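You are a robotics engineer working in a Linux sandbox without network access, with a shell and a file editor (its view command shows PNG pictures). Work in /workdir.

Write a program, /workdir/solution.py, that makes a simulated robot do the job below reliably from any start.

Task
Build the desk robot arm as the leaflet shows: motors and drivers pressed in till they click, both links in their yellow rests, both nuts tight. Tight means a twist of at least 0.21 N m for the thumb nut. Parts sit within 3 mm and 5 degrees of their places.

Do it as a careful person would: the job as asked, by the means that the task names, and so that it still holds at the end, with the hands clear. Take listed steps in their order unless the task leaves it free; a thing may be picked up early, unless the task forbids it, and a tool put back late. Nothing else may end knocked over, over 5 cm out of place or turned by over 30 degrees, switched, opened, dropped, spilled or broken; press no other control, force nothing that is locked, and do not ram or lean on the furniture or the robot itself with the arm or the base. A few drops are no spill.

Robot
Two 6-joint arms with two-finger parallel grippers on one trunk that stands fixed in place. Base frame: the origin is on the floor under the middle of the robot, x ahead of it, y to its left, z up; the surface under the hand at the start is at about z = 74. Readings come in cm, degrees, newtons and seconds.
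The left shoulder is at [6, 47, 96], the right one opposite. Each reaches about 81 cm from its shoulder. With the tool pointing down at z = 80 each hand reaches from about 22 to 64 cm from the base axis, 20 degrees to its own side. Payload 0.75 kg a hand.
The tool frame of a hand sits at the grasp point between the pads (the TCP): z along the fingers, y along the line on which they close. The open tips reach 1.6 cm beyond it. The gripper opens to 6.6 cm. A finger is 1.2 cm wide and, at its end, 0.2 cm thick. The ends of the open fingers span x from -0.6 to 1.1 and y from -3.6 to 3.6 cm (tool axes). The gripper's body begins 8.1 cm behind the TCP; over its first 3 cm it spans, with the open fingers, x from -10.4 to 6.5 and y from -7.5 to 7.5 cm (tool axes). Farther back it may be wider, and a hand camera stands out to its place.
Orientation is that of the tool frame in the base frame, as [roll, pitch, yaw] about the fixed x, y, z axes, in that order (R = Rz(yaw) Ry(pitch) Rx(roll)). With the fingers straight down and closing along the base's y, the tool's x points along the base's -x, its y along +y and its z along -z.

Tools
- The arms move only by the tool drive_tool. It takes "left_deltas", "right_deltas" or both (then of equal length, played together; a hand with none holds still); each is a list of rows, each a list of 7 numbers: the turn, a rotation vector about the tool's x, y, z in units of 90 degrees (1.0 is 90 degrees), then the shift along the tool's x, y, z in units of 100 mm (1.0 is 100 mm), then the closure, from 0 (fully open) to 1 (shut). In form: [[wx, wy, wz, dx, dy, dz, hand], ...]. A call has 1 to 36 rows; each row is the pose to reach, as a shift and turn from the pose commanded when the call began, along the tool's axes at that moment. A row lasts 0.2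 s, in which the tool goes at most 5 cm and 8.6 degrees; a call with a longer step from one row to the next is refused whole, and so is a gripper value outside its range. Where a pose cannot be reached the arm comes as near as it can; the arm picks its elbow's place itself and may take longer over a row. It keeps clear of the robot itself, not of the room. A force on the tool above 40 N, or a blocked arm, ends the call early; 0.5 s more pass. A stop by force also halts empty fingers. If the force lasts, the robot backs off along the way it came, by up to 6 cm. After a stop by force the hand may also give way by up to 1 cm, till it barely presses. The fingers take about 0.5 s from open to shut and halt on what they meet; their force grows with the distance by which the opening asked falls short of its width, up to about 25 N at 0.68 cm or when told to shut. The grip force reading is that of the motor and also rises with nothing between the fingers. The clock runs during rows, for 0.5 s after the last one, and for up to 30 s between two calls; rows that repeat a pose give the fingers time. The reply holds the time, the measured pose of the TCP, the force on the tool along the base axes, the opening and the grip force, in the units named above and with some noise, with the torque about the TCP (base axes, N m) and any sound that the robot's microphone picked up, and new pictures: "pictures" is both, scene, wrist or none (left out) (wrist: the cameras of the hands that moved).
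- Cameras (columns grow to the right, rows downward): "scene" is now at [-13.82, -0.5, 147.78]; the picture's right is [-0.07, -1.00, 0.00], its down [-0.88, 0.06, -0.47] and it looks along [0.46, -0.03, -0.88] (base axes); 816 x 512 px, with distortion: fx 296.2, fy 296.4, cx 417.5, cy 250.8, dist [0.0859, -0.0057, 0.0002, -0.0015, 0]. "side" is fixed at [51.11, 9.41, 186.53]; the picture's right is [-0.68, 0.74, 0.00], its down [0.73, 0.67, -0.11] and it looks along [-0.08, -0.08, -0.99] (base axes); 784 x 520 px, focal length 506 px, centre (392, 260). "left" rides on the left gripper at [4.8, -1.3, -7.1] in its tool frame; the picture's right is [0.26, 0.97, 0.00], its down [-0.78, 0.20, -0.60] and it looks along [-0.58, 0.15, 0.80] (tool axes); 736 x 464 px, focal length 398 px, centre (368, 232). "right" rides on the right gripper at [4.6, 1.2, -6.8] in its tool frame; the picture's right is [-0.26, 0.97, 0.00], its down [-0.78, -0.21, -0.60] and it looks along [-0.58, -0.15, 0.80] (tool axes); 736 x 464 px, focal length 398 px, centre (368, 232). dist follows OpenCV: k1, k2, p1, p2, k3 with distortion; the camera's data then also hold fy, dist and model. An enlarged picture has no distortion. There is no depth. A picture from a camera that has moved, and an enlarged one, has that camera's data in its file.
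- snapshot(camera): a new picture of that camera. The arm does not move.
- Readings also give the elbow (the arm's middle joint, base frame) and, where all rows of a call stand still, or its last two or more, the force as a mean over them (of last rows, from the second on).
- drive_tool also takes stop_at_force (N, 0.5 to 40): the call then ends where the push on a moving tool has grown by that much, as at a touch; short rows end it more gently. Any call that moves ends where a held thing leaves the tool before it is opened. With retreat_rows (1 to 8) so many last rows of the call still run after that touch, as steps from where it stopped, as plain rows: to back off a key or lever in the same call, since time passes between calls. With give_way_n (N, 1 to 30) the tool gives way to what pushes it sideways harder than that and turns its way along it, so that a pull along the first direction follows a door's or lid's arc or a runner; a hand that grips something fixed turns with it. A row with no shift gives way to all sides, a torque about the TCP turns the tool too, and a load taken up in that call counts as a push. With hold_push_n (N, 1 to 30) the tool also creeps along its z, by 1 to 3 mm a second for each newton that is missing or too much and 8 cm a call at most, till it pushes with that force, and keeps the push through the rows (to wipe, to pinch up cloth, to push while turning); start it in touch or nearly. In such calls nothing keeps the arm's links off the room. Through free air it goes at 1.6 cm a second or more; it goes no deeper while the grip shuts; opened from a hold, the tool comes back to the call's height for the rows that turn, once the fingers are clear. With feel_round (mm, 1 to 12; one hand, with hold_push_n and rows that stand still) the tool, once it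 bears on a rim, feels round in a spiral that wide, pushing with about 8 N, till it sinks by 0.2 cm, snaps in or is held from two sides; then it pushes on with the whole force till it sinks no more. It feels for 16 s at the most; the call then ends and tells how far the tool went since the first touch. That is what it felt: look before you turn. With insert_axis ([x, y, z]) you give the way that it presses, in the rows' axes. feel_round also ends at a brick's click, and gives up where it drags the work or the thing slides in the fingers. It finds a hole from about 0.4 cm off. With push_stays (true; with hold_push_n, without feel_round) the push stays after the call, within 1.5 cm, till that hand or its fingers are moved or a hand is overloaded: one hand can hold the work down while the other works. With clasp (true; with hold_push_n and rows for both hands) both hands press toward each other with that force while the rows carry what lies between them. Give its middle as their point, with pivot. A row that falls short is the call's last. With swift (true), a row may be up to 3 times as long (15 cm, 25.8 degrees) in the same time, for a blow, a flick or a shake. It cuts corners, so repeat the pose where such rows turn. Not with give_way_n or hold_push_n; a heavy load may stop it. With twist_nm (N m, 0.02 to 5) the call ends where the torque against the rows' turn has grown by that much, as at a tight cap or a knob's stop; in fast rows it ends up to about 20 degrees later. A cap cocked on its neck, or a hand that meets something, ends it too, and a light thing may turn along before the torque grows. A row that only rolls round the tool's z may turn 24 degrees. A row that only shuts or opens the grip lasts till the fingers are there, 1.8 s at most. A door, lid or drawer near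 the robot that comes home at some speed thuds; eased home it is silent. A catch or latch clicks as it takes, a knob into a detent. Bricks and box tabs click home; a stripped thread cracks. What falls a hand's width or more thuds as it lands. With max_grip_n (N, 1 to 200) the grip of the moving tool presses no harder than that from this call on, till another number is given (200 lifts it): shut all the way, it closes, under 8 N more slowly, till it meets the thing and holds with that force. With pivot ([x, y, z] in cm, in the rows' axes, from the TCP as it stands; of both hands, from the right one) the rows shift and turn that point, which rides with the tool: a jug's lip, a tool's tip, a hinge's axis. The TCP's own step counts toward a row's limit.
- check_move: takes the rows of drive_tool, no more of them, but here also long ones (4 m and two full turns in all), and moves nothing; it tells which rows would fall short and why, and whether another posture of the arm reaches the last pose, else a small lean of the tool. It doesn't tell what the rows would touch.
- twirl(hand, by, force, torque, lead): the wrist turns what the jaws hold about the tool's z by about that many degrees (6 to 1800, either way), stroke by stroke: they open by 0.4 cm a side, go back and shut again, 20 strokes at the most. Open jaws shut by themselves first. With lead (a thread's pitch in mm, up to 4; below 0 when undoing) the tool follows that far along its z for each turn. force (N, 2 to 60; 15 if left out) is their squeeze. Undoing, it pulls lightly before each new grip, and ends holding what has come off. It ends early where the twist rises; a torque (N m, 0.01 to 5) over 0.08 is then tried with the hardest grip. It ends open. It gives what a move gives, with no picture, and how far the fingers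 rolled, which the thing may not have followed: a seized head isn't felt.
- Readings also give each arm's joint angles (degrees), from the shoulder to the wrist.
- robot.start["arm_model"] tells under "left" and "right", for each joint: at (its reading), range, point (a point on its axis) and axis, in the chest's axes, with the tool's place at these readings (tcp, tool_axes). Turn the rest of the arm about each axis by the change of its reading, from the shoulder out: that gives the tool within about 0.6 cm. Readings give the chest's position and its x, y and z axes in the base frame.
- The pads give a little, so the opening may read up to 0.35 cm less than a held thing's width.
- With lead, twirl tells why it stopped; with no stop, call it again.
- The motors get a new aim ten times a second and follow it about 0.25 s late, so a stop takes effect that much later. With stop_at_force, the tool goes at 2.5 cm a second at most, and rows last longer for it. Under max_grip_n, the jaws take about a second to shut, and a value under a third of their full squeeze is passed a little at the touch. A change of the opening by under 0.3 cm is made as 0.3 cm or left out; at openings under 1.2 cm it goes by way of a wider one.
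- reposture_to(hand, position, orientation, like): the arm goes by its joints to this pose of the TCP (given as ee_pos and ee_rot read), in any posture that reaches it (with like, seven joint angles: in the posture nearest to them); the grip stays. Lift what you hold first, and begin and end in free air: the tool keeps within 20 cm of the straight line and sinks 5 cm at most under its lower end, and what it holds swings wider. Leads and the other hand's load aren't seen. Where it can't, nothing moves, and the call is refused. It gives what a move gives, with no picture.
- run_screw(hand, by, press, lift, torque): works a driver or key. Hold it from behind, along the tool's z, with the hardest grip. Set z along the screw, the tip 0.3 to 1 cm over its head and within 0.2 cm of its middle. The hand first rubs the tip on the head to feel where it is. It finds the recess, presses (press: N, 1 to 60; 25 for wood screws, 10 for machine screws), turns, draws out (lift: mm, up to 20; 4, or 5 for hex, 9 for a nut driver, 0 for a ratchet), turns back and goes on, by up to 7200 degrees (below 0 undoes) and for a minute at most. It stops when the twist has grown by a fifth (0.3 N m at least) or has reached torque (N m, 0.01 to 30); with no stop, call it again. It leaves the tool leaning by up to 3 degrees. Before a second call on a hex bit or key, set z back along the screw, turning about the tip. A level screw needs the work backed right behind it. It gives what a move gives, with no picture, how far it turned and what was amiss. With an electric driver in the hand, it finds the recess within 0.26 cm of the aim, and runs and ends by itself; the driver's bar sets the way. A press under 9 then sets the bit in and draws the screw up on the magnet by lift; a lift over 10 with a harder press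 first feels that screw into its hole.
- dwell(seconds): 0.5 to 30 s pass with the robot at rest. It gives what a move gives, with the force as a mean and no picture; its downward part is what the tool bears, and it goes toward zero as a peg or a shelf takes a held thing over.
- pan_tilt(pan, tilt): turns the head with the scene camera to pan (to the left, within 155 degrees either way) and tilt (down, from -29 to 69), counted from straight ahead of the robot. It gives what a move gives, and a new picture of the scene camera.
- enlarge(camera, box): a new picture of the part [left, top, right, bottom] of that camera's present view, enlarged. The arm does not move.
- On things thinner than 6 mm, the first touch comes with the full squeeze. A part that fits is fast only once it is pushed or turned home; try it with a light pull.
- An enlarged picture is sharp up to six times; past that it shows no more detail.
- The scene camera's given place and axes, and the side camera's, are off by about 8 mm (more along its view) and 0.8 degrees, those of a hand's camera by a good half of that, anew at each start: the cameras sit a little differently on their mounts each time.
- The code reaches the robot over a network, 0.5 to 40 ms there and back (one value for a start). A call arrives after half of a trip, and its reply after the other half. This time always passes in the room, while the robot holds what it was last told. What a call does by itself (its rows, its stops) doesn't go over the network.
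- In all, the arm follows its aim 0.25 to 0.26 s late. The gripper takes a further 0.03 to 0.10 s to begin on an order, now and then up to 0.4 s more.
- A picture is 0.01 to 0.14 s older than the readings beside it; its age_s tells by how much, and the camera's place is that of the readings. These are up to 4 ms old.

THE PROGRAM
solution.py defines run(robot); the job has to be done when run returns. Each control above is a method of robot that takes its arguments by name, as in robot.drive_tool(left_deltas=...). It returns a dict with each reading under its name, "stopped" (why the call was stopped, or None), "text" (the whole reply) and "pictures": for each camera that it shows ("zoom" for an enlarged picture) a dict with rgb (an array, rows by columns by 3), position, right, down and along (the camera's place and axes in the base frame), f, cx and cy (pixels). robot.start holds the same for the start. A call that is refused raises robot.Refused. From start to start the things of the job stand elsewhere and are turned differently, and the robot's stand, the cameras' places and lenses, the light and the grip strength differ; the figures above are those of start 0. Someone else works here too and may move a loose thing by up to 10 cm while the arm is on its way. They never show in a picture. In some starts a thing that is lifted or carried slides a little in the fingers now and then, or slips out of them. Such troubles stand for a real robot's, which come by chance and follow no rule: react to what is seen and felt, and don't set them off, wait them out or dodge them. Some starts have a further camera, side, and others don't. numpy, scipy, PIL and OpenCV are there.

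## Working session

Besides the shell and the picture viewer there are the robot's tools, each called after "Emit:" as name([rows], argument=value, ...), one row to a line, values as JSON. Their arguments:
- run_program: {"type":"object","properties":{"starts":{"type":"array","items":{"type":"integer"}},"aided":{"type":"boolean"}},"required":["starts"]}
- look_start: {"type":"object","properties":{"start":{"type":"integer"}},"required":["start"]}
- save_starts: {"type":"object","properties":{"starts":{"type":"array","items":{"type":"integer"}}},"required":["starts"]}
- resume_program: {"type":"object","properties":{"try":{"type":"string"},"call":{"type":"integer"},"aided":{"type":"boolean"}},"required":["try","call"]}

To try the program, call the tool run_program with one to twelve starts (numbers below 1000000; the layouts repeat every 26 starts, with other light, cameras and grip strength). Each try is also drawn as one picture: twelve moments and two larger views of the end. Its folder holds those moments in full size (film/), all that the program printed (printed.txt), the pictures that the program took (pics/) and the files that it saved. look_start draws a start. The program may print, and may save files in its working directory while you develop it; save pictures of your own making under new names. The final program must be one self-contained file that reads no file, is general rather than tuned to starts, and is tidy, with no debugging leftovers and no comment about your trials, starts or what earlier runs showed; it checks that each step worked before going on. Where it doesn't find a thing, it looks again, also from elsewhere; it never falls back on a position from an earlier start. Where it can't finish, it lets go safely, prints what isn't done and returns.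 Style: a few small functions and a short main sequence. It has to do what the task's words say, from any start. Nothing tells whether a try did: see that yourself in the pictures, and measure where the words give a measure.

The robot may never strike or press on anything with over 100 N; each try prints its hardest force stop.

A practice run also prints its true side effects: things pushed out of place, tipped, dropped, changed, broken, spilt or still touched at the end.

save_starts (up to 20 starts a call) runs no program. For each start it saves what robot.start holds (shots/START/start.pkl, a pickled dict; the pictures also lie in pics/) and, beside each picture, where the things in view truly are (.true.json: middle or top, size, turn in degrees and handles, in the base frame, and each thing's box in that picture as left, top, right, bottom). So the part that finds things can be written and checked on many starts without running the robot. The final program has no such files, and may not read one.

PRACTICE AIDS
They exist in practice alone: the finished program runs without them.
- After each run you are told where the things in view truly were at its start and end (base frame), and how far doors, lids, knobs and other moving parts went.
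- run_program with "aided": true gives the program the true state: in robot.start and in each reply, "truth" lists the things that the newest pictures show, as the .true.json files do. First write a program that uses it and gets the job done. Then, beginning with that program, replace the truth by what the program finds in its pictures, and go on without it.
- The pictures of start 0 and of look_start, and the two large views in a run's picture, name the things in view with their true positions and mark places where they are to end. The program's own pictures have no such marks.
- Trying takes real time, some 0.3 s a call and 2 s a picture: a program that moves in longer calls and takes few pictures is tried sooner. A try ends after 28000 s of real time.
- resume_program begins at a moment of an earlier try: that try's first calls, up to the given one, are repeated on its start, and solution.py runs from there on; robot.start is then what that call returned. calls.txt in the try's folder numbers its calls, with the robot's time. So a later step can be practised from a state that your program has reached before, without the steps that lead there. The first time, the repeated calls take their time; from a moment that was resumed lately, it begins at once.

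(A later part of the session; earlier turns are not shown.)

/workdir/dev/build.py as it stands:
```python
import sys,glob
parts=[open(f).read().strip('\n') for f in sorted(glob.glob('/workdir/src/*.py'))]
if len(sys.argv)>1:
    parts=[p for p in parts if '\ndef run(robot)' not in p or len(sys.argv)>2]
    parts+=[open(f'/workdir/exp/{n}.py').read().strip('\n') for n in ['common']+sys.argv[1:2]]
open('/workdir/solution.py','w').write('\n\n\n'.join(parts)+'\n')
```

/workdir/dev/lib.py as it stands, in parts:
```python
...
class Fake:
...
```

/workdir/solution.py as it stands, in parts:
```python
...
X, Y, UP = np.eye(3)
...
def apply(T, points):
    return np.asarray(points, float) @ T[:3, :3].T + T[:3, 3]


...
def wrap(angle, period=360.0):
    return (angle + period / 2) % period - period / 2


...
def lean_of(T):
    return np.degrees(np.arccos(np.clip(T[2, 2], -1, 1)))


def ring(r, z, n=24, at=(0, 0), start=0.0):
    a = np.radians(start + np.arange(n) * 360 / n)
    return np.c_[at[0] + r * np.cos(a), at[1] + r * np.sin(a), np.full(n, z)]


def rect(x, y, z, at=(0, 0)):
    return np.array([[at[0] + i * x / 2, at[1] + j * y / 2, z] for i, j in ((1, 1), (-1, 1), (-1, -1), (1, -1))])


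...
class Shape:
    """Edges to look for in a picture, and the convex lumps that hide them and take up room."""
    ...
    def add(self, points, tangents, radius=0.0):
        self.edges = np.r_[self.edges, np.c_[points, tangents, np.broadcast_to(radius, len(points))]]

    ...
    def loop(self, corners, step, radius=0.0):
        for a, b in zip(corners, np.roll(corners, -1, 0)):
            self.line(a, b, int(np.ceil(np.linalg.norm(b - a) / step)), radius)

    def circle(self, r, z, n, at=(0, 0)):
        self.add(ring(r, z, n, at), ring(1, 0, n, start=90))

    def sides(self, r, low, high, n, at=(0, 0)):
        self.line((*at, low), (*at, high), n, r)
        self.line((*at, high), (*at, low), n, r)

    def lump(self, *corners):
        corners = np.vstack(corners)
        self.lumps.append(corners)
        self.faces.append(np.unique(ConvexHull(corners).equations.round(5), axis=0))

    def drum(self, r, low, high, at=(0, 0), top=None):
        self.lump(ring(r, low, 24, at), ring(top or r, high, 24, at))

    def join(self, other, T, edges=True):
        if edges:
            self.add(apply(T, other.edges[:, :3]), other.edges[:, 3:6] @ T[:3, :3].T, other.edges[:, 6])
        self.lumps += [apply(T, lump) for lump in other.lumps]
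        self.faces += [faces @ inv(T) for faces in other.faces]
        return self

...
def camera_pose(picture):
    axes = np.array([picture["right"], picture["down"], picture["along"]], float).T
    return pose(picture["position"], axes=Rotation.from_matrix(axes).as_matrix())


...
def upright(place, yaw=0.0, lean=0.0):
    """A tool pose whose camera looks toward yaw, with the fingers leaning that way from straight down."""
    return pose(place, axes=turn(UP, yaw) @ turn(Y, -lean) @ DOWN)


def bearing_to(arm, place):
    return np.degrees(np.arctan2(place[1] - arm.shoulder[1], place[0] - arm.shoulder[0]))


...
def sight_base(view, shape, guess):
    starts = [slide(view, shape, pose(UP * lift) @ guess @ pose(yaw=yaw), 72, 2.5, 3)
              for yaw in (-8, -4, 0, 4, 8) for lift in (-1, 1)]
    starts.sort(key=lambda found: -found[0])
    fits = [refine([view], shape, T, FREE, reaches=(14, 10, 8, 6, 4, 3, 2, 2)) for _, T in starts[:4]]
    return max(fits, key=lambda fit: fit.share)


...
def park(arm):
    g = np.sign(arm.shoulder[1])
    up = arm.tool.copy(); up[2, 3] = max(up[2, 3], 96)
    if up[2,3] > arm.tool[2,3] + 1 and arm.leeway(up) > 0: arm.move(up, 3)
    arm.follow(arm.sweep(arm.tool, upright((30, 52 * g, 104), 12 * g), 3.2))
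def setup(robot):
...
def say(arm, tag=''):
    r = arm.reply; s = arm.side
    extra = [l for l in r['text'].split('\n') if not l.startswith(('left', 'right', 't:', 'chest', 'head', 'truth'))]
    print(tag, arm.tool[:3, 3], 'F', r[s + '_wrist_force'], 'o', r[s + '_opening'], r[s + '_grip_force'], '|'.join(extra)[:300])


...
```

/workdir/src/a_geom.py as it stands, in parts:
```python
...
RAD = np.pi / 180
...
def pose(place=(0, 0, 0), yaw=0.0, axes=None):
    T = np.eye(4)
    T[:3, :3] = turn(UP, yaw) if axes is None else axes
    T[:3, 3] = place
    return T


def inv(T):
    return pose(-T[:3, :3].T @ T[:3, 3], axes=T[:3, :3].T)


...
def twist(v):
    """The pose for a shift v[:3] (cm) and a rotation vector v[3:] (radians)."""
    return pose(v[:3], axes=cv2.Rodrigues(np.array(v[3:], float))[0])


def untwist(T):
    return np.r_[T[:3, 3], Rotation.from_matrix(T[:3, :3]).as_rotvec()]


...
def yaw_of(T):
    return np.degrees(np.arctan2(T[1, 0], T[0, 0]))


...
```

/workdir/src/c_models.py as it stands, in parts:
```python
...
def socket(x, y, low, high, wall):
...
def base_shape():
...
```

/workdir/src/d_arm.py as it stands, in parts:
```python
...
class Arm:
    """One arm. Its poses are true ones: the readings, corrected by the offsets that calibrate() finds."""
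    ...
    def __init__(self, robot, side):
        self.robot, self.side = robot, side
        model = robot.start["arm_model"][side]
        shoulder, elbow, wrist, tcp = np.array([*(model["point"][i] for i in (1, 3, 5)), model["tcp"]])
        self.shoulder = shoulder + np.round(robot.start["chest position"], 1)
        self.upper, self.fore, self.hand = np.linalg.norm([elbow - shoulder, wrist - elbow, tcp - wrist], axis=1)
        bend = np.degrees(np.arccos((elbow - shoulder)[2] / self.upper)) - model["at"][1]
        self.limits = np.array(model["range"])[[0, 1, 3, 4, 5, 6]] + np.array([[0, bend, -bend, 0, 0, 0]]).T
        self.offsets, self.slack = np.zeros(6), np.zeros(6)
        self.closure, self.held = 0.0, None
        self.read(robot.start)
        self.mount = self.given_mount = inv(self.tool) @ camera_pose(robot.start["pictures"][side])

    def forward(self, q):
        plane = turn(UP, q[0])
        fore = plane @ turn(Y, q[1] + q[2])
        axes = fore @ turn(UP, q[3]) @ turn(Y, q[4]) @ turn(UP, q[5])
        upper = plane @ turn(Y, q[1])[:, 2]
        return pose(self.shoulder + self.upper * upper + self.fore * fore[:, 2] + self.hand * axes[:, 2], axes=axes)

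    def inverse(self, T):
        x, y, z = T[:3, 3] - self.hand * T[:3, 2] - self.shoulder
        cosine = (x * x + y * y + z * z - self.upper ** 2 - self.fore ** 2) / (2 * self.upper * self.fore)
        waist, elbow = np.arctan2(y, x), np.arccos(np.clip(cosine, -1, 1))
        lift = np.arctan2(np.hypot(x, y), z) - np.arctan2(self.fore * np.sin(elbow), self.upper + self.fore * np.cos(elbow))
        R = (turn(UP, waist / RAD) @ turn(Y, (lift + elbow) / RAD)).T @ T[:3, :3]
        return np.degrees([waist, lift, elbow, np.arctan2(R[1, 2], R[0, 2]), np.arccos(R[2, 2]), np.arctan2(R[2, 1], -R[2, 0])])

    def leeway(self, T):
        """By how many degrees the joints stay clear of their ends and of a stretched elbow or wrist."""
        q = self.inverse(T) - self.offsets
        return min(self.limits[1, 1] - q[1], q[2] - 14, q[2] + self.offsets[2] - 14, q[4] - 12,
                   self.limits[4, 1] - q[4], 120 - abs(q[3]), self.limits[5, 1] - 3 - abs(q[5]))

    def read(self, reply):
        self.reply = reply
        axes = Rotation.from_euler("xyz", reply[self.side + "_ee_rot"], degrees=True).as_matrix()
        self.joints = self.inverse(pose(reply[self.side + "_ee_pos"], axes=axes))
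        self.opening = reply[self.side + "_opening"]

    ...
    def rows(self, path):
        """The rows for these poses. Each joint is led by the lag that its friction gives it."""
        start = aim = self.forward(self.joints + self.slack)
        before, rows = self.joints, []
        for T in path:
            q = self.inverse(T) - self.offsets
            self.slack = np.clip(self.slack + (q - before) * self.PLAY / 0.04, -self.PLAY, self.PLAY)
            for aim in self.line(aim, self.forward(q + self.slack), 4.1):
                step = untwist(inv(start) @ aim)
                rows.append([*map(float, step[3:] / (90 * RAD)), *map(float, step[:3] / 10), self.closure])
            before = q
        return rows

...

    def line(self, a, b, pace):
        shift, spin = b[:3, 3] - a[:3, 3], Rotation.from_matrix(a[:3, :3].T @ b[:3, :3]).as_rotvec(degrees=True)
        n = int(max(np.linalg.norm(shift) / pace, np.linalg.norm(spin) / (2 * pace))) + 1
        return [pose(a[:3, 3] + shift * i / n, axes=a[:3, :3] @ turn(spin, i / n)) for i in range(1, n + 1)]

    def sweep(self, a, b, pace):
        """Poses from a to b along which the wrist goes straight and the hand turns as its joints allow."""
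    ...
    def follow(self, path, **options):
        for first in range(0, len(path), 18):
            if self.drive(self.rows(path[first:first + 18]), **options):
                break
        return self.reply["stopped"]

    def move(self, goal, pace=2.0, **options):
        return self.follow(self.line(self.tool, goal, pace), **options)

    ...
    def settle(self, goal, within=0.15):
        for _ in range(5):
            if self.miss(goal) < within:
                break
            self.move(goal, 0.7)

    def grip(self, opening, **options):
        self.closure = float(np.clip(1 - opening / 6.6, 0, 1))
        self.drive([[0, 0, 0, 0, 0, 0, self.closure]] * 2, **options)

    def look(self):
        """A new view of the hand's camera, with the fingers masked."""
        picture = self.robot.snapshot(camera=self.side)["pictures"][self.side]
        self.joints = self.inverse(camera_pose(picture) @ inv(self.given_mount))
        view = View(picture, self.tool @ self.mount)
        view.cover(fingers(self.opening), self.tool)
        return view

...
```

View /tmp/m.png

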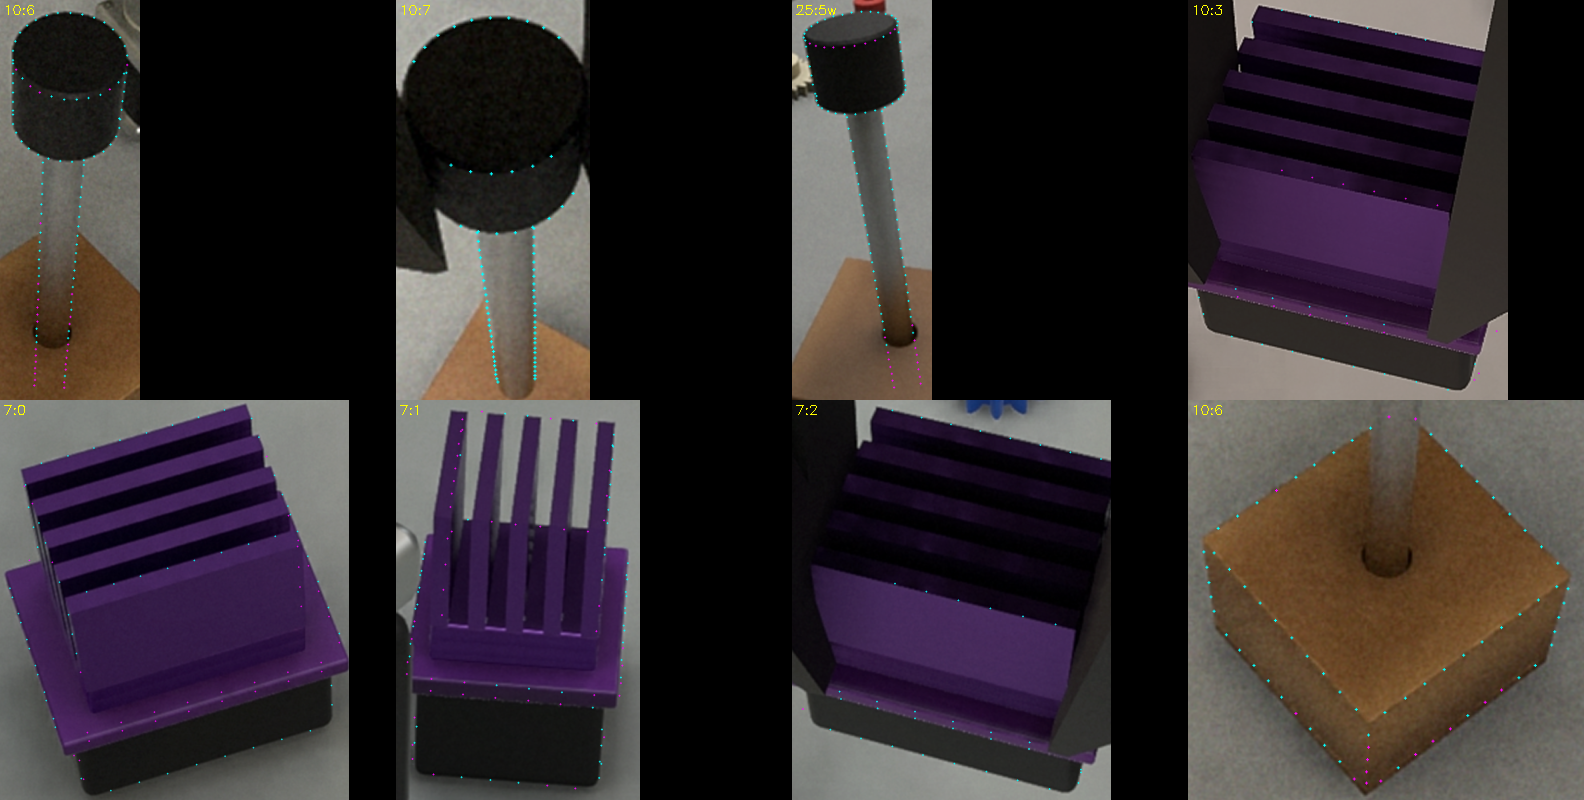

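```bash
cd /workdir; sed -i 's/~lo:0.96), 0.3/~lo:0.8), 0.3/; s/~hi:1.12/~hi:0.96/; s/(~1.62, ~2.22)/(~1.58, ~2.18)/' dev/parts_src.txt; N=4 C=4 S=400 timeout 500 python3 dev/fitparts.py driver
cat > /tmp/t.py <<'E'
exec(open('/workdir/dev/lib.py').read())
R=Fake(0)
D=[]
for f in sorted(glob.glob('runs/01[56]_start*/sight.pkl')):
    S,truth,b=pickle.load(open(f,'rb')); D.append((f,S,truth))
arms={s:Arm(R,s) for s in('left','right')}
def solve(S,truth,extra=None,np_=0,free_z=False,ms=(.03,.004),glob_=None):
    def mis(x):
        B=pose((*x[:2],74+(x[3] if free_z else 0)),x[2]); E=[[x[3]]]
        for k,s in enumerate(arms):
            a=arms[s]; own=x[4+k*(12+np_):4+(k+1)*(12+np_)]; E+=[own[:6]/3,own[6:9]/ms[0],own[9:12]/ms[1],own[12:]/2]
            for side,j,f,m in S:
                if side!=s: continue
                q=j+own[:6]
                T=a.forward(q) if extra is None else extra(a,q,own[12:])
                seen=inv(T@m@twist(own[6:12]))@B; d=.25*np.linalg.inv(f[3])+np.diag([.03]*3+[.0015]*3)**2
                E.append(np.linalg.solve(np.linalg.cholesky(d),untwist(inv(f[0])@seen)))
        return np.concatenate(E)
    x0=np.r_[truth[:2,3],yaw_of(truth),np.zeros(1+2*(12+np_))]; r=least_squares(mis,x0,x_scale='jac')
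    return np.sqrt((r.fun**2).sum()/72),r.x-x0
def grav(a,q,p):
    l,f,t=np.sin(q[1]*RAD),np.sin((q[1]+q[2])*RAD),a.forward(q)[:3,2]@[np.cos(q[0]*RAD),np.sin(q[0]*RAD),0]
    return a.forward(q+[0,p[0]*(l+.6*f+.2*t),p[1]*(f+.3*t),0,p[2]*t,0])
def gain(a,q,p): return a.forward(q+p*(q-[0,45,60,0,70,0])/100)
def tool(a,q,p): return a.forward(q)@twist(np.r_[p[:3]/4,p[3:]*RAD])
def root(a,q,p): return pose(a.shoulder)@twist(np.r_[p[:3]/4,p[3:]*RAD/2])@pose(-a.shoulder)@a.forward(q)
for f,S,truth in D:
    print(f)
    for n,kw in dict(plain={},freez=dict(free_z=True),grav=dict(extra=grav,np_=3),gain=dict(extra=gain,np_=6),tool=dict(extra=tool,np_=6),root=dict(extra=root,np_=6)).items():
        c,x=solve(S,truth,**kw); k=kw.get('np_',0); print(f'  {n:6s}{c:.2f}',x[:4],x[16:16+k],x[28+k:] if k else '')
E
timeout 500 python3 /tmp/t.py
```

```text
motor driver 1.58>1.58 2.18>2.18 0.06>0.02 lo0.8>0.84 hi0.96>0.98 fx1.3>1.26 fy1.8>1.80
    [('10:3', 0.97), ('7:0', 0.91), ('7:1', 0.75), ('7:2', 0.79)]
runs/015_start0/sight.pkl
  plain 1.79 [-0.81 -0.24 -0.61 -0.  ] [] 
  freez 1.73 [-0.78 -0.25 -0.58  0.27] [] 
  grav  1.62 [-0.7  -0.24 -0.67  0.  ] [-0.33  1.48 -0.58] [-0.36  0.5  -0.45]
  gain  1.37 [-0.76 -0.24 -0.6   0.  ] [-1.48 -1.16 -1.09 -0.33 -0.71 -0.53] [-0.49 -0.94 -0.88 -0.32 -0.74 -0.36]
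  tool  1.52 [-0.82 -0.27 -0.53 -0.  ] [-0.17  0.17  1.62  0.35  0.    0.41] [ 0.29 -0.37  1.02 -0.22  0.14 -0.01]
  root  1.69 [-0.64 -0.28 -0.56 -0.  ] [ 0.   -0.61 -1.44 -0.49 -0.22  0.01] [-0.    0.61 -0.75 -0.42  0.73  0.  ]
runs/015_start10/sight.pkl
  plain 0.87 [ 0.18 -0.13 -0.05  0.  ] [] 
  freez 0.87 [ 0.17 -0.13 -0.06 -0.03] [] 
  grav  0.84 [ 0.18 -0.18 -0.09 -0.  ] [-0.1   0.32 -0.04] [-0.02  0.28 -0.2 ]
  gain  0.78 [ 0.19 -0.15 -0.03 -0.  ] [-0.39 -0.34 -0.3   0.36 -0.27 -0.08] [-0.21 -0.14 -0.09  0.46  0.11 -0.11]
  tool  0.80 [ 0.18 -0.15  0.   -0.  ] [-0.08  0.07  0.37 -0.09  0.17 -0.21] [ 0.05 -0.09  0.04 -0.4  -0.08 -0.58]
  root  0.73 [ 0.29 -0.18 -0.05  0.  ] [ 0.06 -0.55 -0.18 -0.18 -0.08  0.06] [-0.06  0.55  0.4  -0.09  0.81  0.15]
runs/016_start10/sight.pkl
  plain 0.84 [ 0.2  -0.11 -0.02 -0.  ] [] 
  freez 0.84 [ 0.21 -0.11 -0.02  0.03] [] 
  grav  0.79 [ 0.24 -0.15 -0.07 -0.  ] [-0.18 -0.01 -0.26] [ 0.01 -0.28 -0.03]
  gain  0.73 [ 0.22 -0.14 -0.01 -0.  ] [-0.4  -0.44 -0.29  0.48 -0.1  -0.12] [-0.22 -0.2  -0.27  0.31 -0.28 -0.06]
  tool  0.73 [ 0.22 -0.12  0.06  0.  ] [-0.09  0.06  0.63 -0.07  0.19 -0.22] [ 0.   -0.2   0.08 -0.38 -0.08 -0.62]
  root  0.72 [ 0.3  -0.16 -0.02 -0.  ] [ 0.06 -0.41 -0.44 -0.35 -0.17  0.05] [-0.06  0.41  0.16 -0.29  0.86  0.15]
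runs/016_start25/sight.pkl
  plain 1.19 [-0.05  0.29  0.69 -0.  ] [] 
  freez 1.15 [-0.03  0.29  0.71  0.17] [] 
  grav  1.12 [0.03 0.25 0.64 0.  ] [-0.1  -0.11  0.17] [-0.12 -0.66 -0.25]
  gain  0.89 [0.07 0.24 0.79 0.  ] [-1.1  -0.53 -0.44  0.87 -0.54 -0.26] [-0.26 -0.21 -0.08  0.72  0.   -0.16]
  tool  1.05 [-0.08  0.26  0.66  0.  ] [-0.18  0.11  0.86 -0.13 -0.14  0.19] [0.44 0.16 0.2  0.18 0.07 0.57]
  root  0.91 [0.15 0.27 0.75 0.  ] [ 0.02 -0.56 -1.02 -0.1  -0.77 -0.12] [-0.02  0.56 -0.04  0.81 -1.18  0.18]
runs/016_start6/sight.pkl
  plain 1.09 [-0.2  -0.17  0.42 -0.  ] [] 
  freez 1.08 [-0.19 -0.17  0.43  0.06] [] 
  grav  1.03 [-0.1  -0.21  0.37 -0.  ] [-0.13  0.01  0.07] [-0.15  0.38 -0.24]
  gain  0.86 [-0.08 -0.18  0.49 -0.  ] [-0.72 -0.52 -0.43  0.96 -0.45 -0.16] [-0.35 -0.06  0.13 -0.83  0.2  -0.17]
  tool  0.98 [-0.21 -0.2   0.38 -0.  ] [-0.31 -0.19  0.63  0.09  0.   -0.75] [ 0.28  0.36 -0.09  0.02  0.23 -0.34]
  root  0.74 [-0.02 -0.24  0.33 -0.  ] [ 0.06 -0.75 -0.47 -0.21 -0.5  -0.  ] [-0.06  0.75  0.57 -0.53 -0.44  0.21]
runs/016_start7/sight.pkl
  plain 1.22 [ 0.43 -0.25  0.23 -0.  ] [] 
  freez 1.22 [ 0.43 -0.25  0.23 -0.01] [] 
  grav  1.03 [ 0.36 -0.34  0.2   0.  ] [-0.18  0.5  -0.52] [ 0.    0.98 -0.56]
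  gain  0.85 [ 0.24 -0.24  0.31  0.  ] [-0.06 -0.77 -0.81  0.43 -0.32  0.08] [-0.76 -0.39 -0.61 -0.95 -0.27 -0.17]
  tool  0.99 [ 0.5  -0.2   0.29  0.  ] [-0.09  0.27  0.48  0.35  0.04  0.53] [-0.8  -0.37  0.48  0.09  0.07  0.47]
  root  1.09 [ 0.3  -0.28  0.11 -0.  ] [ 0.07  0.47 -0.36 -0.62  0.33  0.35] [-0.07 -0.47  0.48 -0.48  0.19 -0.13]
```

```bash
cd /workdir; for r in 015_start0 016_start10 016_start25 016_start6 016_start7; do echo $r $(python3 -c "
import json,glob
print([json.load(open(f)).get('age_s') for f in sorted(glob.glob('runs/$r/pics/*t.json'))[2:14]])"); done; cat $(ls runs/016_start7/pics/*zoom.json | head -1) | tr -d ' \n'
```

```text
015_start0 [0.082, 0.098, 0.101, 0.101, 0.101, 0.095, 0.095, 0.082, 0.082, 0.1, 0.086, 0.107]
016_start10 [0.019, 0.021, 0.035, 0.037, 0.021, 0.044, 0.024, 0.044, 0.025, 0.034, 0.019, 0.031]
016_start25 [0.044, 0.042, 0.026, 0.032, 0.049, 0.024, 0.045, 0.03, 0.04, 0.03, 0.016, 0.032]
016_start6 [0.021, 0.033, 0.021, 0.023, 0.032, 0.049, 0.038, 0.042, 0.019, 0.025, 0.031, 0.028]
016_start7 [0.026, 0.034, 0.038, 0.036, 0.044, 0.042, 0.048, 0.043, 0.043, 0.024, 0.033, 0.04]
{"position":[32.89,23.92,89.81],"right":[0.9142,-0.3917,0.1037],"down":[-0.4037,-0.8586,0.316],"along":[-0.0348,-0.3307,-0.9431],"f":1819.7,"cx":393.1,"cy":-232.0,"age_s":0.036}
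```

```bash
cd /workdir; cat >> src/c_models.py <<'E'


def turned(circles, drums):
    """A round part from its rims (radius, height) and its drums (radius, from, to; a cone with a top radius)."""
    shape = Shape()
    for r, z in circles:
        shape.circle(r, z, int(14 + 16 * r))
    for r, low, high, *top in drums:
        shape.drum(r, low, high, (0, 0), *top)
        if not top:
            shape.sides(r, low, high, int(2 + 3 * (high - low)))
    return shape


def gear(teeth, root, tip, hub, top, bore):
    shape = turned([(hub - 0.05, top), (bore, top), (hub, 0.8)], [(hub, 0.8, top)])
    shape.drum(tip, 0, 0.8)
    for k in range(teeth):
        for side in (-1, 1):
            flank = np.c_[np.linspace(root, tip, 3), side * np.array([0.165, 0.145, 0.06]), [0.8] * 3]
            flank = apply(pose(yaw=k * 360 / teeth), flank)
            shape.line(flank[0], flank[1], 1)
            shape.line(flank[1], flank[2], 1)
    return shape


def motor(top):
    shape = turned([(1.1, top + 0.22), (0.17, top + 1.7)], [(0.25, top + 0.3, top + 1.6)])
    shape.drum(1.05, top, top + 0.22)
    shape.lump(rect(2.72, 2.72, 0.05), rect(2.72, 2.72, top - 0.05))
    for side, z in ((2.7, top - 0.06), (2.77, top - 0.51), (2.73, 0.55), (2.79, 0.11)):
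        shape.loop(rect(side, side, z), 0.4)
    for x, y, _ in rect(2.32, 2.32, 0):
        shape.sides(0.23, 0.7, top - 0.7, 4, (x, y))
    return shape


def driver():
    shape = Shape()
    for x, y, low, high in ((1.58, 2.18, 0.02, 0.84), (1.8, 2.4, 0.84, 0.98), (1.26, 1.8, 0.98, 2.4)):
        shape.lump(rect(x, y, low), rect(x, y, high))
        shape.loop(rect(x, y, high if x < 1.5 else low), 0.25)
        if high - low > 0.5:
            for corner in rect(x, y, low + 0.1):
                shape.line(corner, corner + (high - low - 0.2) * UP, 3)
    shape.loop(rect(1.8, 2.4, 0.98), 0.3)
    return shape


def link(length):
    """A link with its hexagon at the origin and its other end on the x axis."""
    shape, arc = Shape(), ring(1, 0, 28, start=90)[:15]
    for z in (0.01, 1.36):
        for side, x in ((1, 0), (-1, length)):
            shape.add(side * 1.78 * arc + (x, 0, z), np.cross(UP, arc))
            shape.line((0, side * 1.78, z), (length, side * 1.78, z), 26)
    shape.lump(*(side * 1.78 * arc + (x, 0, z) for side, x in ((1, 0), (-1, length)) for z in (0, 1.36)))
    shape.loop(ring(1.13, 2.1, 6), 0.3)
    shape.loop(ring(1.13, 1.38, 6), 0.4)
    shape.lump(ring(1.13, 2.1, 6), ring(1.13, 1.38, 6))
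    shape.circle(0.52, 2.1, 18)
    return shape


def upper_link():
    post = turned([(1.5, 2.75), (1.59, 1.4), (0.3, 8.0)], [(1.59, 1.4, 2.72), (0.49, 2.75, 6.7), (0.39, 6.8, 7.9)])
    shape = link(12).join(post, pose((12, 0, 0)))
    shape.loop(rect(2.97, 2.97, 1.66, (8.39, 0)), 0.4)
    return shape.join(socket(3.44, 3.44, 1.4, 1.88, 0.25), pose((8.39, 0, 0)))


def forearm():
    shape = link(11)
    shape.circle(0.84, 1.4, 26, (11, 0))
    return shape


def block():
    shape = Shape()
    shape.loop(rect(5, 5, 3.1), 0.5)
    shape.loop(rect(5, 5, 0), 0.5)
    shape.lump(rect(5, 5, 0), rect(5, 5, 3.1))
    for corner in rect(5, 5, 0):
        shape.line(corner, corner + 3.1 * UP, 5)
    return shape
E
python3 - <<'E'
s=open('src/d_arm.py').read()
s=s.replace("self.offsets, self.slack = np.zeros(6), np.zeros(6)","self.offsets, self.slack, self.lead = np.zeros((3, 6))")
old=s[s.index("        start = aim = self.forward"):s.index("    def line(self")]
new='''        start = aim = self.forward(self.joints + self.lead)
        before, rows = self.joints + self.lead - self.slack, []
        for T in path:
            q = self.inverse(T) - self.offsets
            self.slack = np.clip(self.slack + (q - before) * self.PLAY / 0.04, -self.PLAY, self.PLAY)
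            for aim in self.line(aim, self.forward(q + self.slack), 4.1):
                step = untwist(inv(start) @ aim)
                rows.append([*map(float, step[3:] / (90 * RAD)), *map(float, step[:3] / 10), self.closure])
            before = q
        return rows, before + self.slack

    def drive(self, rows, aim, touching=False, **options):
        """Run the rows and note how far the command now leads the joints; in touch, that is what presses."""
        self.read(self.robot.drive_tool(**{self.side + "_deltas": rows}, pictures="none", **options))
        self.lead = aim - self.joints
        if self.reply["stopped"] or "hold_push_n" in options:
            self.slack, self.lead = np.zeros((2, 6))
        elif not touching:
            self.slack = self.lead = np.clip(self.lead, -self.PLAY, self.PLAY)
        return self.reply["stopped"]

'''
s=s.replace(old,new)
s=s.replace("if self.drive(self.rows(path[first:first + 18]), **options):","if self.drive(*self.rows(path[first:first + 18]), **options):")
s=s.replace('''    def move(self, goal, pace=2.0, **options):
        return self.follow(self.line(self.tool, goal, pace), **options)''','''    def move(self, goal, pace=2.0, **options):
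        return self.follow(self.line(self.forward(self.joints + self.lead - self.slack + self.offsets), goal, pace), **options)''')
s=s.replace("self.drive([[0, 0, 0, 0, 0, 0, self.closure]] * 2, **options)","self.drive([[0, 0, 0, 0, 0, 0, self.closure]] * 2, self.joints + self.lead, **options)")
s=s.replace('''        picture = self.robot.snapshot(camera=self.side)["pictures"][self.side]
        self.joints = self.inverse(camera_pose(picture) @ inv(self.given_mount))
''','''        aim = self.joints + self.lead
        self.read(self.robot.dwell(seconds=0.5))
        picture = self.robot.snapshot(camera=self.side)["pictures"][self.side]
        self.joints = self.inverse(camera_pose(picture) @ inv(self.given_mount))
        self.lead = aim - self.joints
''')
open('src/d_arm.py','w').write(s)
E
cat > exp/drag.py <<'E'
def run(robot):
    arms, base = setup(robot)
    R = base @ pose((0.88, 2.29, 4.85), 30); P = R[:3, 3]
    arm = min(arms, key=lambda a: np.linalg.norm(P - a.shoulder)); b = bearing_to(arm, P)
    yaw = b + wrap(yaw_of(R) - b, 90); across = abs(wrap(yaw - yaw_of(R), 180)) < 45
    tip = P + UP * (-0.6 if across else -1.5)
    mk = lambda l: upright(tip, yaw, l) @ pose((-0.3, 0, -1.3))
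    lean = next(l for l in range(0, 48, 3) if arm.leeway(mk(l)) > 2 and arm.leeway(pose(UP * 8) @ mk(l)) > 1)
    print(arm.side, 'lean', lean, 'across', across)
    G = mk(lean); arm.grip(6.6 if across else 3.5)
    arm.follow(arm.sweep(arm.tool, pose(UP * 8) @ G @ pose((0, 0, -5)), 3.2)); arm.move(G @ pose((0, 0, -4))); arm.move(G); arm.settle(G); say(arm, 'at')
    def meas(guess):
        v = arm.look(); f = sight_base(v, base_shape(), guess)
        print('   base', f.pose[:3, 3], round(yaw_of(f.pose), 1), 'lean', round(lean_of(f.pose), 1), round(f.share, 2), f.count)
    arm.grip(0); say(arm, 'grip'); rel = inv(arm.tool) @ base
    d = np.array([40, 0, 74]) - base[:3, 3]; n = int(np.linalg.norm(d) / 4) + 1
    for k in range(1, n + 1):
        arm.move(pose(d * k / n) @ G, 0.5, touching=True); say(arm, f'drag{k}'); meas(arm.tool @ rel)
    arm.move(arm.tool, 0.5, touching=True); say(arm, 'eased'); g = arm.tool @ rel
    arm.grip(6.6 if across else 3.5); arm.move(pose(UP * 10) @ arm.tool); meas(g); park(arm)
E
python3 dev/build.py drag; python3 -m py_compile solution.py
```

```text
(no output)
```

Emit:
run_program(starts=[1,9,13,0], aided=true)

```text
start 1: the program ran to its end; ended at 112 s after 73 calls; force stops 0; side effects: none; picture: runs/017_start1/film.png
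truly, at the start (base frame, cm): arm base middle [57.1, 1.3, 78.7], turned 102.0 degrees; upper arm link middle [66.1, 32.6, 78.0], turned 18.0 degrees; forearm link middle [46.0, -42.9, 75.0], turned 95.0 degrees; ball bearing middle [32.0, 11.4, 74.4], turned -22.0 degrees; large gear middle [36.6, 23.0, 74.9], turned 56.0 degrees; small gear middle [51.2, 22.0, 74.8], turned 180.0 degrees; ball bearing middle [75.3, -43.8, 74.4], turned 66.0 degrees; large gear middle [64.3, -35.4, 74.9], turned 14.0 degrees; small gear middle [34.8, 0.2, 74.8], turned 84.0 degrees; suction cup middle [43.5, -5.9, 75.2], turned -152.0 degrees; guide bush middle [45.4, -25.0, 75.2], turned 40.0 degrees; lift rod middle [56.0, -37.9, 80.2], turned -74.0 degrees; tall motor middle [67.0, 41.5, 77.1], turned 89.0 degrees; short motor middle [55.5, -25.9, 76.4], turned 89.0 degrees; thumb nut middle [40.3, 13.4, 74.8], turned 89.0 degrees; motor driver middle [50.4, 28.8, 75.2], turned 126.0 degrees
truly, at the end (base frame, cm): arm base middle [53.3, 2.2, 78.7], turned 107.0 degrees; upper arm link middle [66.1, 32.6, 78.0], turned 18.0 degrees; forearm link middle [46.0, -42.9, 75.0], turned 95.0 degrees; ball bearing middle [32.0, 11.4, 74.4], turned -22.0 degrees; large gear middle [36.6, 23.0, 74.9], turned 56.0 degrees; small gear middle [51.2, 22.0, 74.8], turned 180.0 degrees; ball bearing middle [75.3, -43.8, 74.4], turned 66.0 degrees; large gear middle [64.3, -35.4, 74.9], turned 14.0 degrees; small gear middle [34.8, 0.2, 74.8], turned 84.0 degrees; suction cup middle [43.5, -5.9, 75.2], turned -152.0 degrees; guide bush middle [45.4, -25.0, 75.2], turned 40.0 degrees; lift rod middle [56.0, -37.9, 80.2], turned -74.0 degrees; tall motor middle [67.0, 41.5, 77.1], turned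 89.0 degrees; short motor middle [55.5, -25.9, 76.4], turned 89.0 degrees; thumb nut middle [40.3, 13.4, 74.8], turned 89.0 degrees; motor driver middle [50.4, 28.8, 75.2], turned 126.0 degrees
left 0.9 481; left 0.88 355; left 0.91 313; left 0.91 361; left 0.91 425; left 0.88 490; right 0.93 368; right 0.94 286; right 0.89 411; right 0.88 395; right 0.89 371; right 0.9 478; 
rms 1.26 [array([ 2.1, -0.2, -0.2, -4.4,  0. ,  1.4]), array([ 0.4,  0.2, -0.3, -0.4, -2.2,  0. ])] [[ 0.01  0.03  0.    0.   -0.   -0.  ]
 [ 0.05 -0.01  0.01  0.    0.   -0.  ]]
base [57.73  1.62 74.  ] 102.64 truth [57.1  1.3 74. ] 102.0
left lean 24 across True
at [55.04  2.11 79.76] F [-9.8, 7.3, 0.3] o 6.59 0.1 
grip [55.11  2.17 79.85] F [1.0, -0.4, 3.6] o 4.58 33.4 
drag1 [53.41  2.98 79.89] F [26.0, -13.9, -7.4] o 4.61 33.2 
   base [56.32  2.33 73.97] 103.4 lean 0.2 0.82 268
drag2 [50.99  3.59 80.06] F [24.9, -7.9, -6.5] o 4.61 33.2 
   base [54.49  2.62 73.87] 106.1 lean 0.6 0.74 273
drag3 [46.66  1.36 79.79] F [-0.4, -0.1, 0.0] o 0.0 25.6 stopped in row 4 (left hand): the held thing left the tool; the commanded pose is now the measured one
   base [51.42  1.93 75.47] 110.0 lean 3.6 0.37 65
drag4 [40.9   0.91 79.13] F [5.1, -7.9, -3.1] o 0.0 25.6 
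   base [41.5   0.75 75.24] 99.6 lean 9.6 0.3 97
drag5 [37.41  0.58 79.16] F [4.2, -7.9, -3.8] o 0.0 26.2 
   base [40.27  1.13 75.07] 100.6 lean 3.7 0.3 90
eased [37.41  0.61 78.96] F [-4.4, 6.9, 1.0] o 0.0 26.0 
   base [39.87  1.73 72.47] 108.5 lean 2.7 0.24 284

start 9: the program ran to its end; ended at 124 s after 79 calls; force stops 0; side effects: none; picture: runs/017_start9/film.png
truly, at the start (base frame, cm): arm base middle [55.4, 14.5, 78.7], turned -94.0 degrees; upper arm link middle [59.2, 53.1, 78.0], turned -166.0 degrees; forearm link middle [40.9, -6.8, 75.0], turned 87.0 degrees; ball bearing middle [52.7, 34.2, 74.4], turned 162.0 degrees; large gear middle [61.9, 44.8, 74.9], turned 98.0 degrees; small gear middle [31.5, 29.6, 74.8], turned -58.0 degrees; ball bearing middle [32.5, -10.8, 74.4], turned -130.0 degrees; large gear middle [43.3, -30.8, 74.9], turned 113.0 degrees; small gear middle [58.3, -41.5, 74.8], turned -48.0 degrees; suction cup middle [34.7, 11.0, 75.2], turned 74.0 degrees; guide bush middle [47.2, 34.7, 75.2], turned 176.0 degrees; lift rod middle [57.6, -23.1, 80.2], turned -73.0 degrees; tall motor middle [47.1, 43.2, 77.1], turned 135.0 degrees; short motor middle [53.3, -13.8, 76.4], turned -85.0 degrees; thumb nut middle [40.5, 60.5, 74.8], turned -84.0 degrees; motor driver middle [33.4, 18.1, 75.2], turned 82.0 degrees
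truly, at the end (base frame, cm): arm base middle [51.5, 13.3, 78.7], turned -94.0 degrees; upper arm link middle [59.2, 53.1, 78.0], turned -166.0 degrees; forearm link middle [40.9, -6.8, 75.0], turned 87.0 degrees; ball bearing middle [52.7, 34.2, 74.4], turned 162.0 degrees; large gear middle [61.9, 44.8, 74.9], turned 98.0 degrees; small gear middle [31.5, 29.6, 74.8], turned -58.0 degrees; ball bearing middle [32.5, -10.8, 74.4], turned -130.0 degrees; large gear middle [43.3, -30.8, 74.9], turned 113.0 degrees; small gear middle [58.3, -41.5, 74.8], turned -48.0 degrees; suction cup middle [34.7, 11.0, 75.2], turned 74.0 degrees; guide bush middle [47.2, 34.7, 75.2], turned 176.0 degrees; lift rod middle [57.6, -23.1, 80.2], turned -73.0 degrees; tall motor middle [47.1, 43.2, 77.1], turned 135.0 degrees; short motor middle [53.3, -13.8, 76.4], turned -85.0 degrees; thumb nut middle [40.5, 60.5, 74.8], turned -84.0 degrees; motor driver middle [33.4, 18.1, 75.2], turned 82.0 degrees
left 0.92 430; left 0.9 550; left 0.96 362; left 0.95 399; left 0.9 385; left 0.88 523; right 0.91 453; right 0.95 138; right 0.94 312; right 0.92 439; right 0.92 419; right 0.97 503; 
rms 0.72 [array([-0.6,  0.3, -0.3,  0.5, -0.6,  1.7]), array([ 0.2,  0.3, -0.1, -0.9,  0.2, -3.1])] [[-0.   -0.02  0.01 -0.   -0.    0.  ]
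 [-0.    0.06  0.01  0.    0.    0.  ]]
base [55.42 14.12 74.  ] -94.3 truth [55.4 14.5 74. ] -94.0
left lean 12 across True
at [57.61 13.03 79.69] F [-11.5, 5.8, 0.3] o 6.6 0.1 
grip [57.74 13.08 79.75] F [-10.2, 7.4, 0.3] o 4.59 31.8 
drag1 [57.34 13.24 79.82] F [30.8, -4.1, -3.7] o 4.62 31.5 
   base [55.   14.14 74.03] -93.2 lean 0.2 0.97 124
drag2 [56.37 12.79 79.81] F [31.5, 2.3, -2.9] o 4.62 32.2 
   base [53.94 13.75 74.02] -93.8 lean 0.2 0.93 121
drag3 [55.8  12.59 79.78] F [3.8, -1.8, 0.9] o 4.66 32.2 stops so far: 1|stopped in row 7 (left hand): the arm was blocked; the commanded pose is now the measured one
   base [53.44 13.56 74.  ] -93.4 lean 0.1 0.94 117
drag4 [55.18 12.29 79.77] F [3.4, -2.9, -0.4] o 4.73 32.1 stops so far: 2|stopped in row 3 (left hand): the arm was blocked; the commanded pose is now the measured one
   base [52.78 13.35 73.96] -93.3 lean 0.2 0.97 116
drag5 [54.48 11.94 79.74] F [7.8, -5.3, 4.8] o 4.73 31.4 stops so far: 3|stopped in row 3 (left hand): the arm was blocked; the commanded pose is now the measured one
   base [52.1  12.86 73.73] -93.3 lean 2.1 0.71 126
drag6 [53.9  11.69 79.71] F [5.4, -3.7, 0.6] o 4.73 31.6 stops so far: 4|stopped in row 18 (left hand): the arm was blocked; the commanded pose is now the measured one
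   base [51.68 12.87 73.9 ] -93.7 lean 0.9 0.68 123
eased [53.9  11.69 79.72] F [-6.5, 5.0, 0.2] o 4.73 31.1 stops so far: 4
   base [51.5  12.89 73.98] -94.1 lean 0.2 0.94 142

start 13: the program ran to its end; ended at 110 s after 69 calls; force stops 0; side effects: none; picture: runs/017_start13/film.png
truly, at the start (base frame, cm): arm base middle [55.4, -2.0, 78.7], turned -110.0 degrees; upper arm link middle [56.8, 27.3, 78.0], turned -102.0 degrees; forearm link middle [56.1, -32.0, 75.0], turned -113.0 degrees; ball bearing middle [44.1, 31.8, 74.4], turned 138.0 degrees; large gear middle [48.9, 22.8, 74.9], turned -82.0 degrees; small gear middle [71.4, 30.7, 74.8], turned -110.0 degrees; ball bearing middle [39.2, -16.0, 74.4], turned -15.0 degrees; large gear middle [46.0, -31.0, 74.9], turned 161.0 degrees; small gear middle [34.0, -10.4, 74.8], turned 58.0 degrees; suction cup middle [41.8, 18.0, 75.2], turned -32.0 degrees; guide bush middle [33.2, 23.9, 75.2], turned 85.0 degrees; lift rod middle [68.7, -38.1, 80.2], turned -81.0 degrees; tall motor middle [31.8, 8.8, 77.1], turned -117.0 degrees; short motor middle [68.3, -30.3, 76.4], turned -177.0 degrees; thumb nut middle [56.4, 38.8, 74.8], turned 0.0 degrees; motor driver middle [40.1, -4.2, 75.2], turned -89.0 degrees
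truly, at the end (base frame, cm): arm base middle [44.4, -2.4, 78.7], turned -118.0 degrees; upper arm link middle [56.8, 27.3, 78.0], turned -102.0 degrees; forearm link middle [56.1, -32.0, 75.0], turned -113.0 degrees; ball bearing middle [44.1, 31.8, 74.4], turned 138.0 degrees; large gear middle [48.9, 22.8, 74.9], turned -82.0 degrees; small gear middle [71.4, 30.7, 74.8], turned -110.0 degrees; ball bearing middle [38.0, -17.7, 74.4], turned 4.0 degrees; large gear middle [46.0, -31.0, 74.9], turned 161.0 degrees; small gear middle [31.4, -9.1, 74.8], turned 47.0 degrees; suction cup middle [41.8, 18.0, 75.2], turned -32.0 degrees; guide bush middle [33.2, 23.9, 75.2], turned 85.0 degrees; lift rod middle [68.7, -38.1, 80.2], turned -81.0 degrees; tall motor middle [31.8, 8.8, 77.1], turned -117.0 degrees; short motor middle [68.3, -30.3, 76.4], turned -177.0 degrees; thumb nut middle [56.4, 38.8, 74.8], turned 0.0 degrees; motor driver middle [35.4, -2.0, 75.2], turned -118.0 degrees
left 0.92 418; left 0.92 563; left 0.94 332; left 0.97 434; left 0.93 404; left 0.91 530; right 0.87 527; right 0.94 316; right 0.84 402; right 0.87 438; right 0.86 518; right 0.91 487; 
rms 0.66 [array([ 0.7,  0.1, -0.1, -0.8,  0.4, -1.3]), array([-0.1, -0.1,  0.2,  0.5, -1.5, -2.1])] [[ 0.02  0.03  0.04  0.   -0.   -0.  ]
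 [ 0.01 -0.04 -0.02  0.    0.    0.  ]]
base [55.62 -1.67 74.  ] -109.91 truth [55.4 -2.  74. ] -110.0
right lean 30 across False
at [57.04 -3.27 78.58] F [-1.6, -0.8, -3.0] o 3.5 0.0 
grip [57.18 -3.54 78.62] F [6.2, 6.2, 0.0] o 1.18 33.2 
drag1 [54.89 -4.31 78.65] F [22.8, 11.7, -3.4] o 1.2 33.0 
   base [53.05 -2.21 74.39] -117.3 lean 2.6 0.67 24
drag2 [51.84 -4.6  78.72] F [24.3, 6.8, -2.2] o 1.2 32.9 
   base [49.75 -2.72 74.34] -114.4 lean 2.2 0.53 19
drag3 [48.47 -4.47 78.82] F [24.7, 4.4, -4.7] o 1.2 32.4 
   base [47.34 -2.37 73.94] -119.4 lean 0.7 0.76 37
drag4 [45.31 -4.25 78.95] F [25.0, 5.1, -11.5] o 1.23 33.0 
   base [44.39 -2.03 73.97] -121.5 lean 0.5 0.74 47
eased [44.85 -4.1  78.94] F [-5.3, -8.2, -4.6] o 1.2 33.1 
   base [44.83 -2.28 74.1 ] -117.7 lean 1.2 0.97 33

start 0: the program ran to its end; ended at 107 s after 67 calls; force stops 0; side effects: none; picture: runs/017_start0/film.png
truly, at the start (base frame, cm): arm base middle [50.3, 0.5, 78.7], turned -94.0 degrees; upper arm link middle [67.9, 28.3, 78.0], turned 121.0 degrees; forearm link middle [33.8, -33.0, 75.0], turned -104.0 degrees; ball bearing middle [53.4, 43.4, 74.4], turned -86.0 degrees; large gear middle [33.7, 29.6, 74.9], turned 90.0 degrees; small gear middle [36.8, 8.9, 74.8], turned -77.0 degrees; ball bearing middle [56.8, -22.5, 74.4], turned 69.0 degrees; large gear middle [44.3, -27.6, 74.9], turned -169.0 degrees; small gear middle [32.1, -5.5, 74.8], turned -11.0 degrees; suction cup middle [32.8, 14.7, 75.2], turned 9.0 degrees; guide bush middle [38.6, -14.8, 75.2], turned -81.0 degrees; lift rod middle [59.9, -34.0, 80.2], turned -90.0 degrees; tall motor middle [53.2, 19.0, 77.1], turned 177.0 degrees; short motor middle [51.3, -23.8, 76.4], turned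 125.0 degrees; thumb nut middle [66.4, 39.4, 74.8], turned 83.0 degrees; motor driver middle [29.7, 1.6, 75.2], turned -31.0 degrees
truly, at the end (base frame, cm): arm base middle [46.2, -0.6, 78.7], turned -100.0 degrees; upper arm link middle [67.9, 28.3, 78.0], turned 121.0 degrees; forearm link middle [33.8, -33.0, 75.0], turned -104.0 degrees; ball bearing middle [53.4, 43.4, 74.4], turned -86.0 degrees; large gear middle [33.7, 29.6, 74.9], turned 90.0 degrees; small gear middle [36.8, 8.9, 74.8], turned -77.0 degrees; ball bearing middle [56.8, -22.5, 74.4], turned 69.0 degrees; large gear middle [44.3, -27.6, 74.9], turned -169.0 degrees; small gear middle [32.1, -5.5, 74.8], turned -11.0 degrees; suction cup middle [32.8, 14.7, 75.2], turned 9.0 degrees; guide bush middle [37.8, -15.1, 75.2], turned -73.0 degrees; lift rod middle [59.9, -34.0, 80.2], turned -90.0 degrees; tall motor middle [53.2, 19.0, 77.1], turned 177.0 degrees; short motor middle [51.3, -23.8, 76.4], turned 125.0 degrees; thumb nut middle [66.4, 39.4, 74.8], turned 83.0 degrees; motor driver middle [29.7, 1.6, 75.2], turned -31.0 degrees
left 0.9 495; left 0.88 456; left 0.97 376; left 0.94 434; left 0.92 480; left 0.95 555; right 0.91 493; right 0.95 328; right 0.87 395; right 0.92 415; right 0.88 549; right 0.94 463; 
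rms 0.83 [array([-0.1, -0. ,  0.2, -0.6,  0.7,  1.6]), array([ 0.2,  0.5, -0.7, -0.8,  2.6, -0.2])] [[ 0.04  0.01  0.02  0.   -0.   -0.01]
 [-0.06 -0.02  0.    0.   -0.    0.01]]
base [49.57  0.26 74.  ] -94.56 truth [50.3  0.5 74. ] -94.0
right lean 18 across False
at [51.75 -0.79 78.91] F [5.6, 7.0, 0.7] o 3.51 0.0 
grip [51.75 -0.81 78.83] F [5.3, 8.1, 3.2] o 1.19 25.8 
drag1 [50.12 -1.77 78.97] F [21.5, 15.1, -1.2] o 1.19 25.5 
   base [48.45 -0.41 74.02] -96.6 lean 0.2 0.94 62
drag2 [47.86 -2.62 79.13] F [23.8, 10.4, -6.6] o 1.16 25.4 
   base [45.82 -2.37 75.01] -100.5 lean 2.7 0.59 58
drag3 [45.12 -3.05 79.35] F [27.3, 9.4, -3.1] o 0.99 24.9 
   base [43.41 -3.22 76.81] -102.7 lean 5.8 0.58 78
eased [45.18 -3.53 79.38] F [1.5, 2.0, 1.2] o 0.0 19.3 stopped in row 7 (right hand): the held thing left the tool; the commanded pose is now the measured one
   base [44.64 -2.61 74.3 ] -99.9 lean 6.9 0.45 154
```

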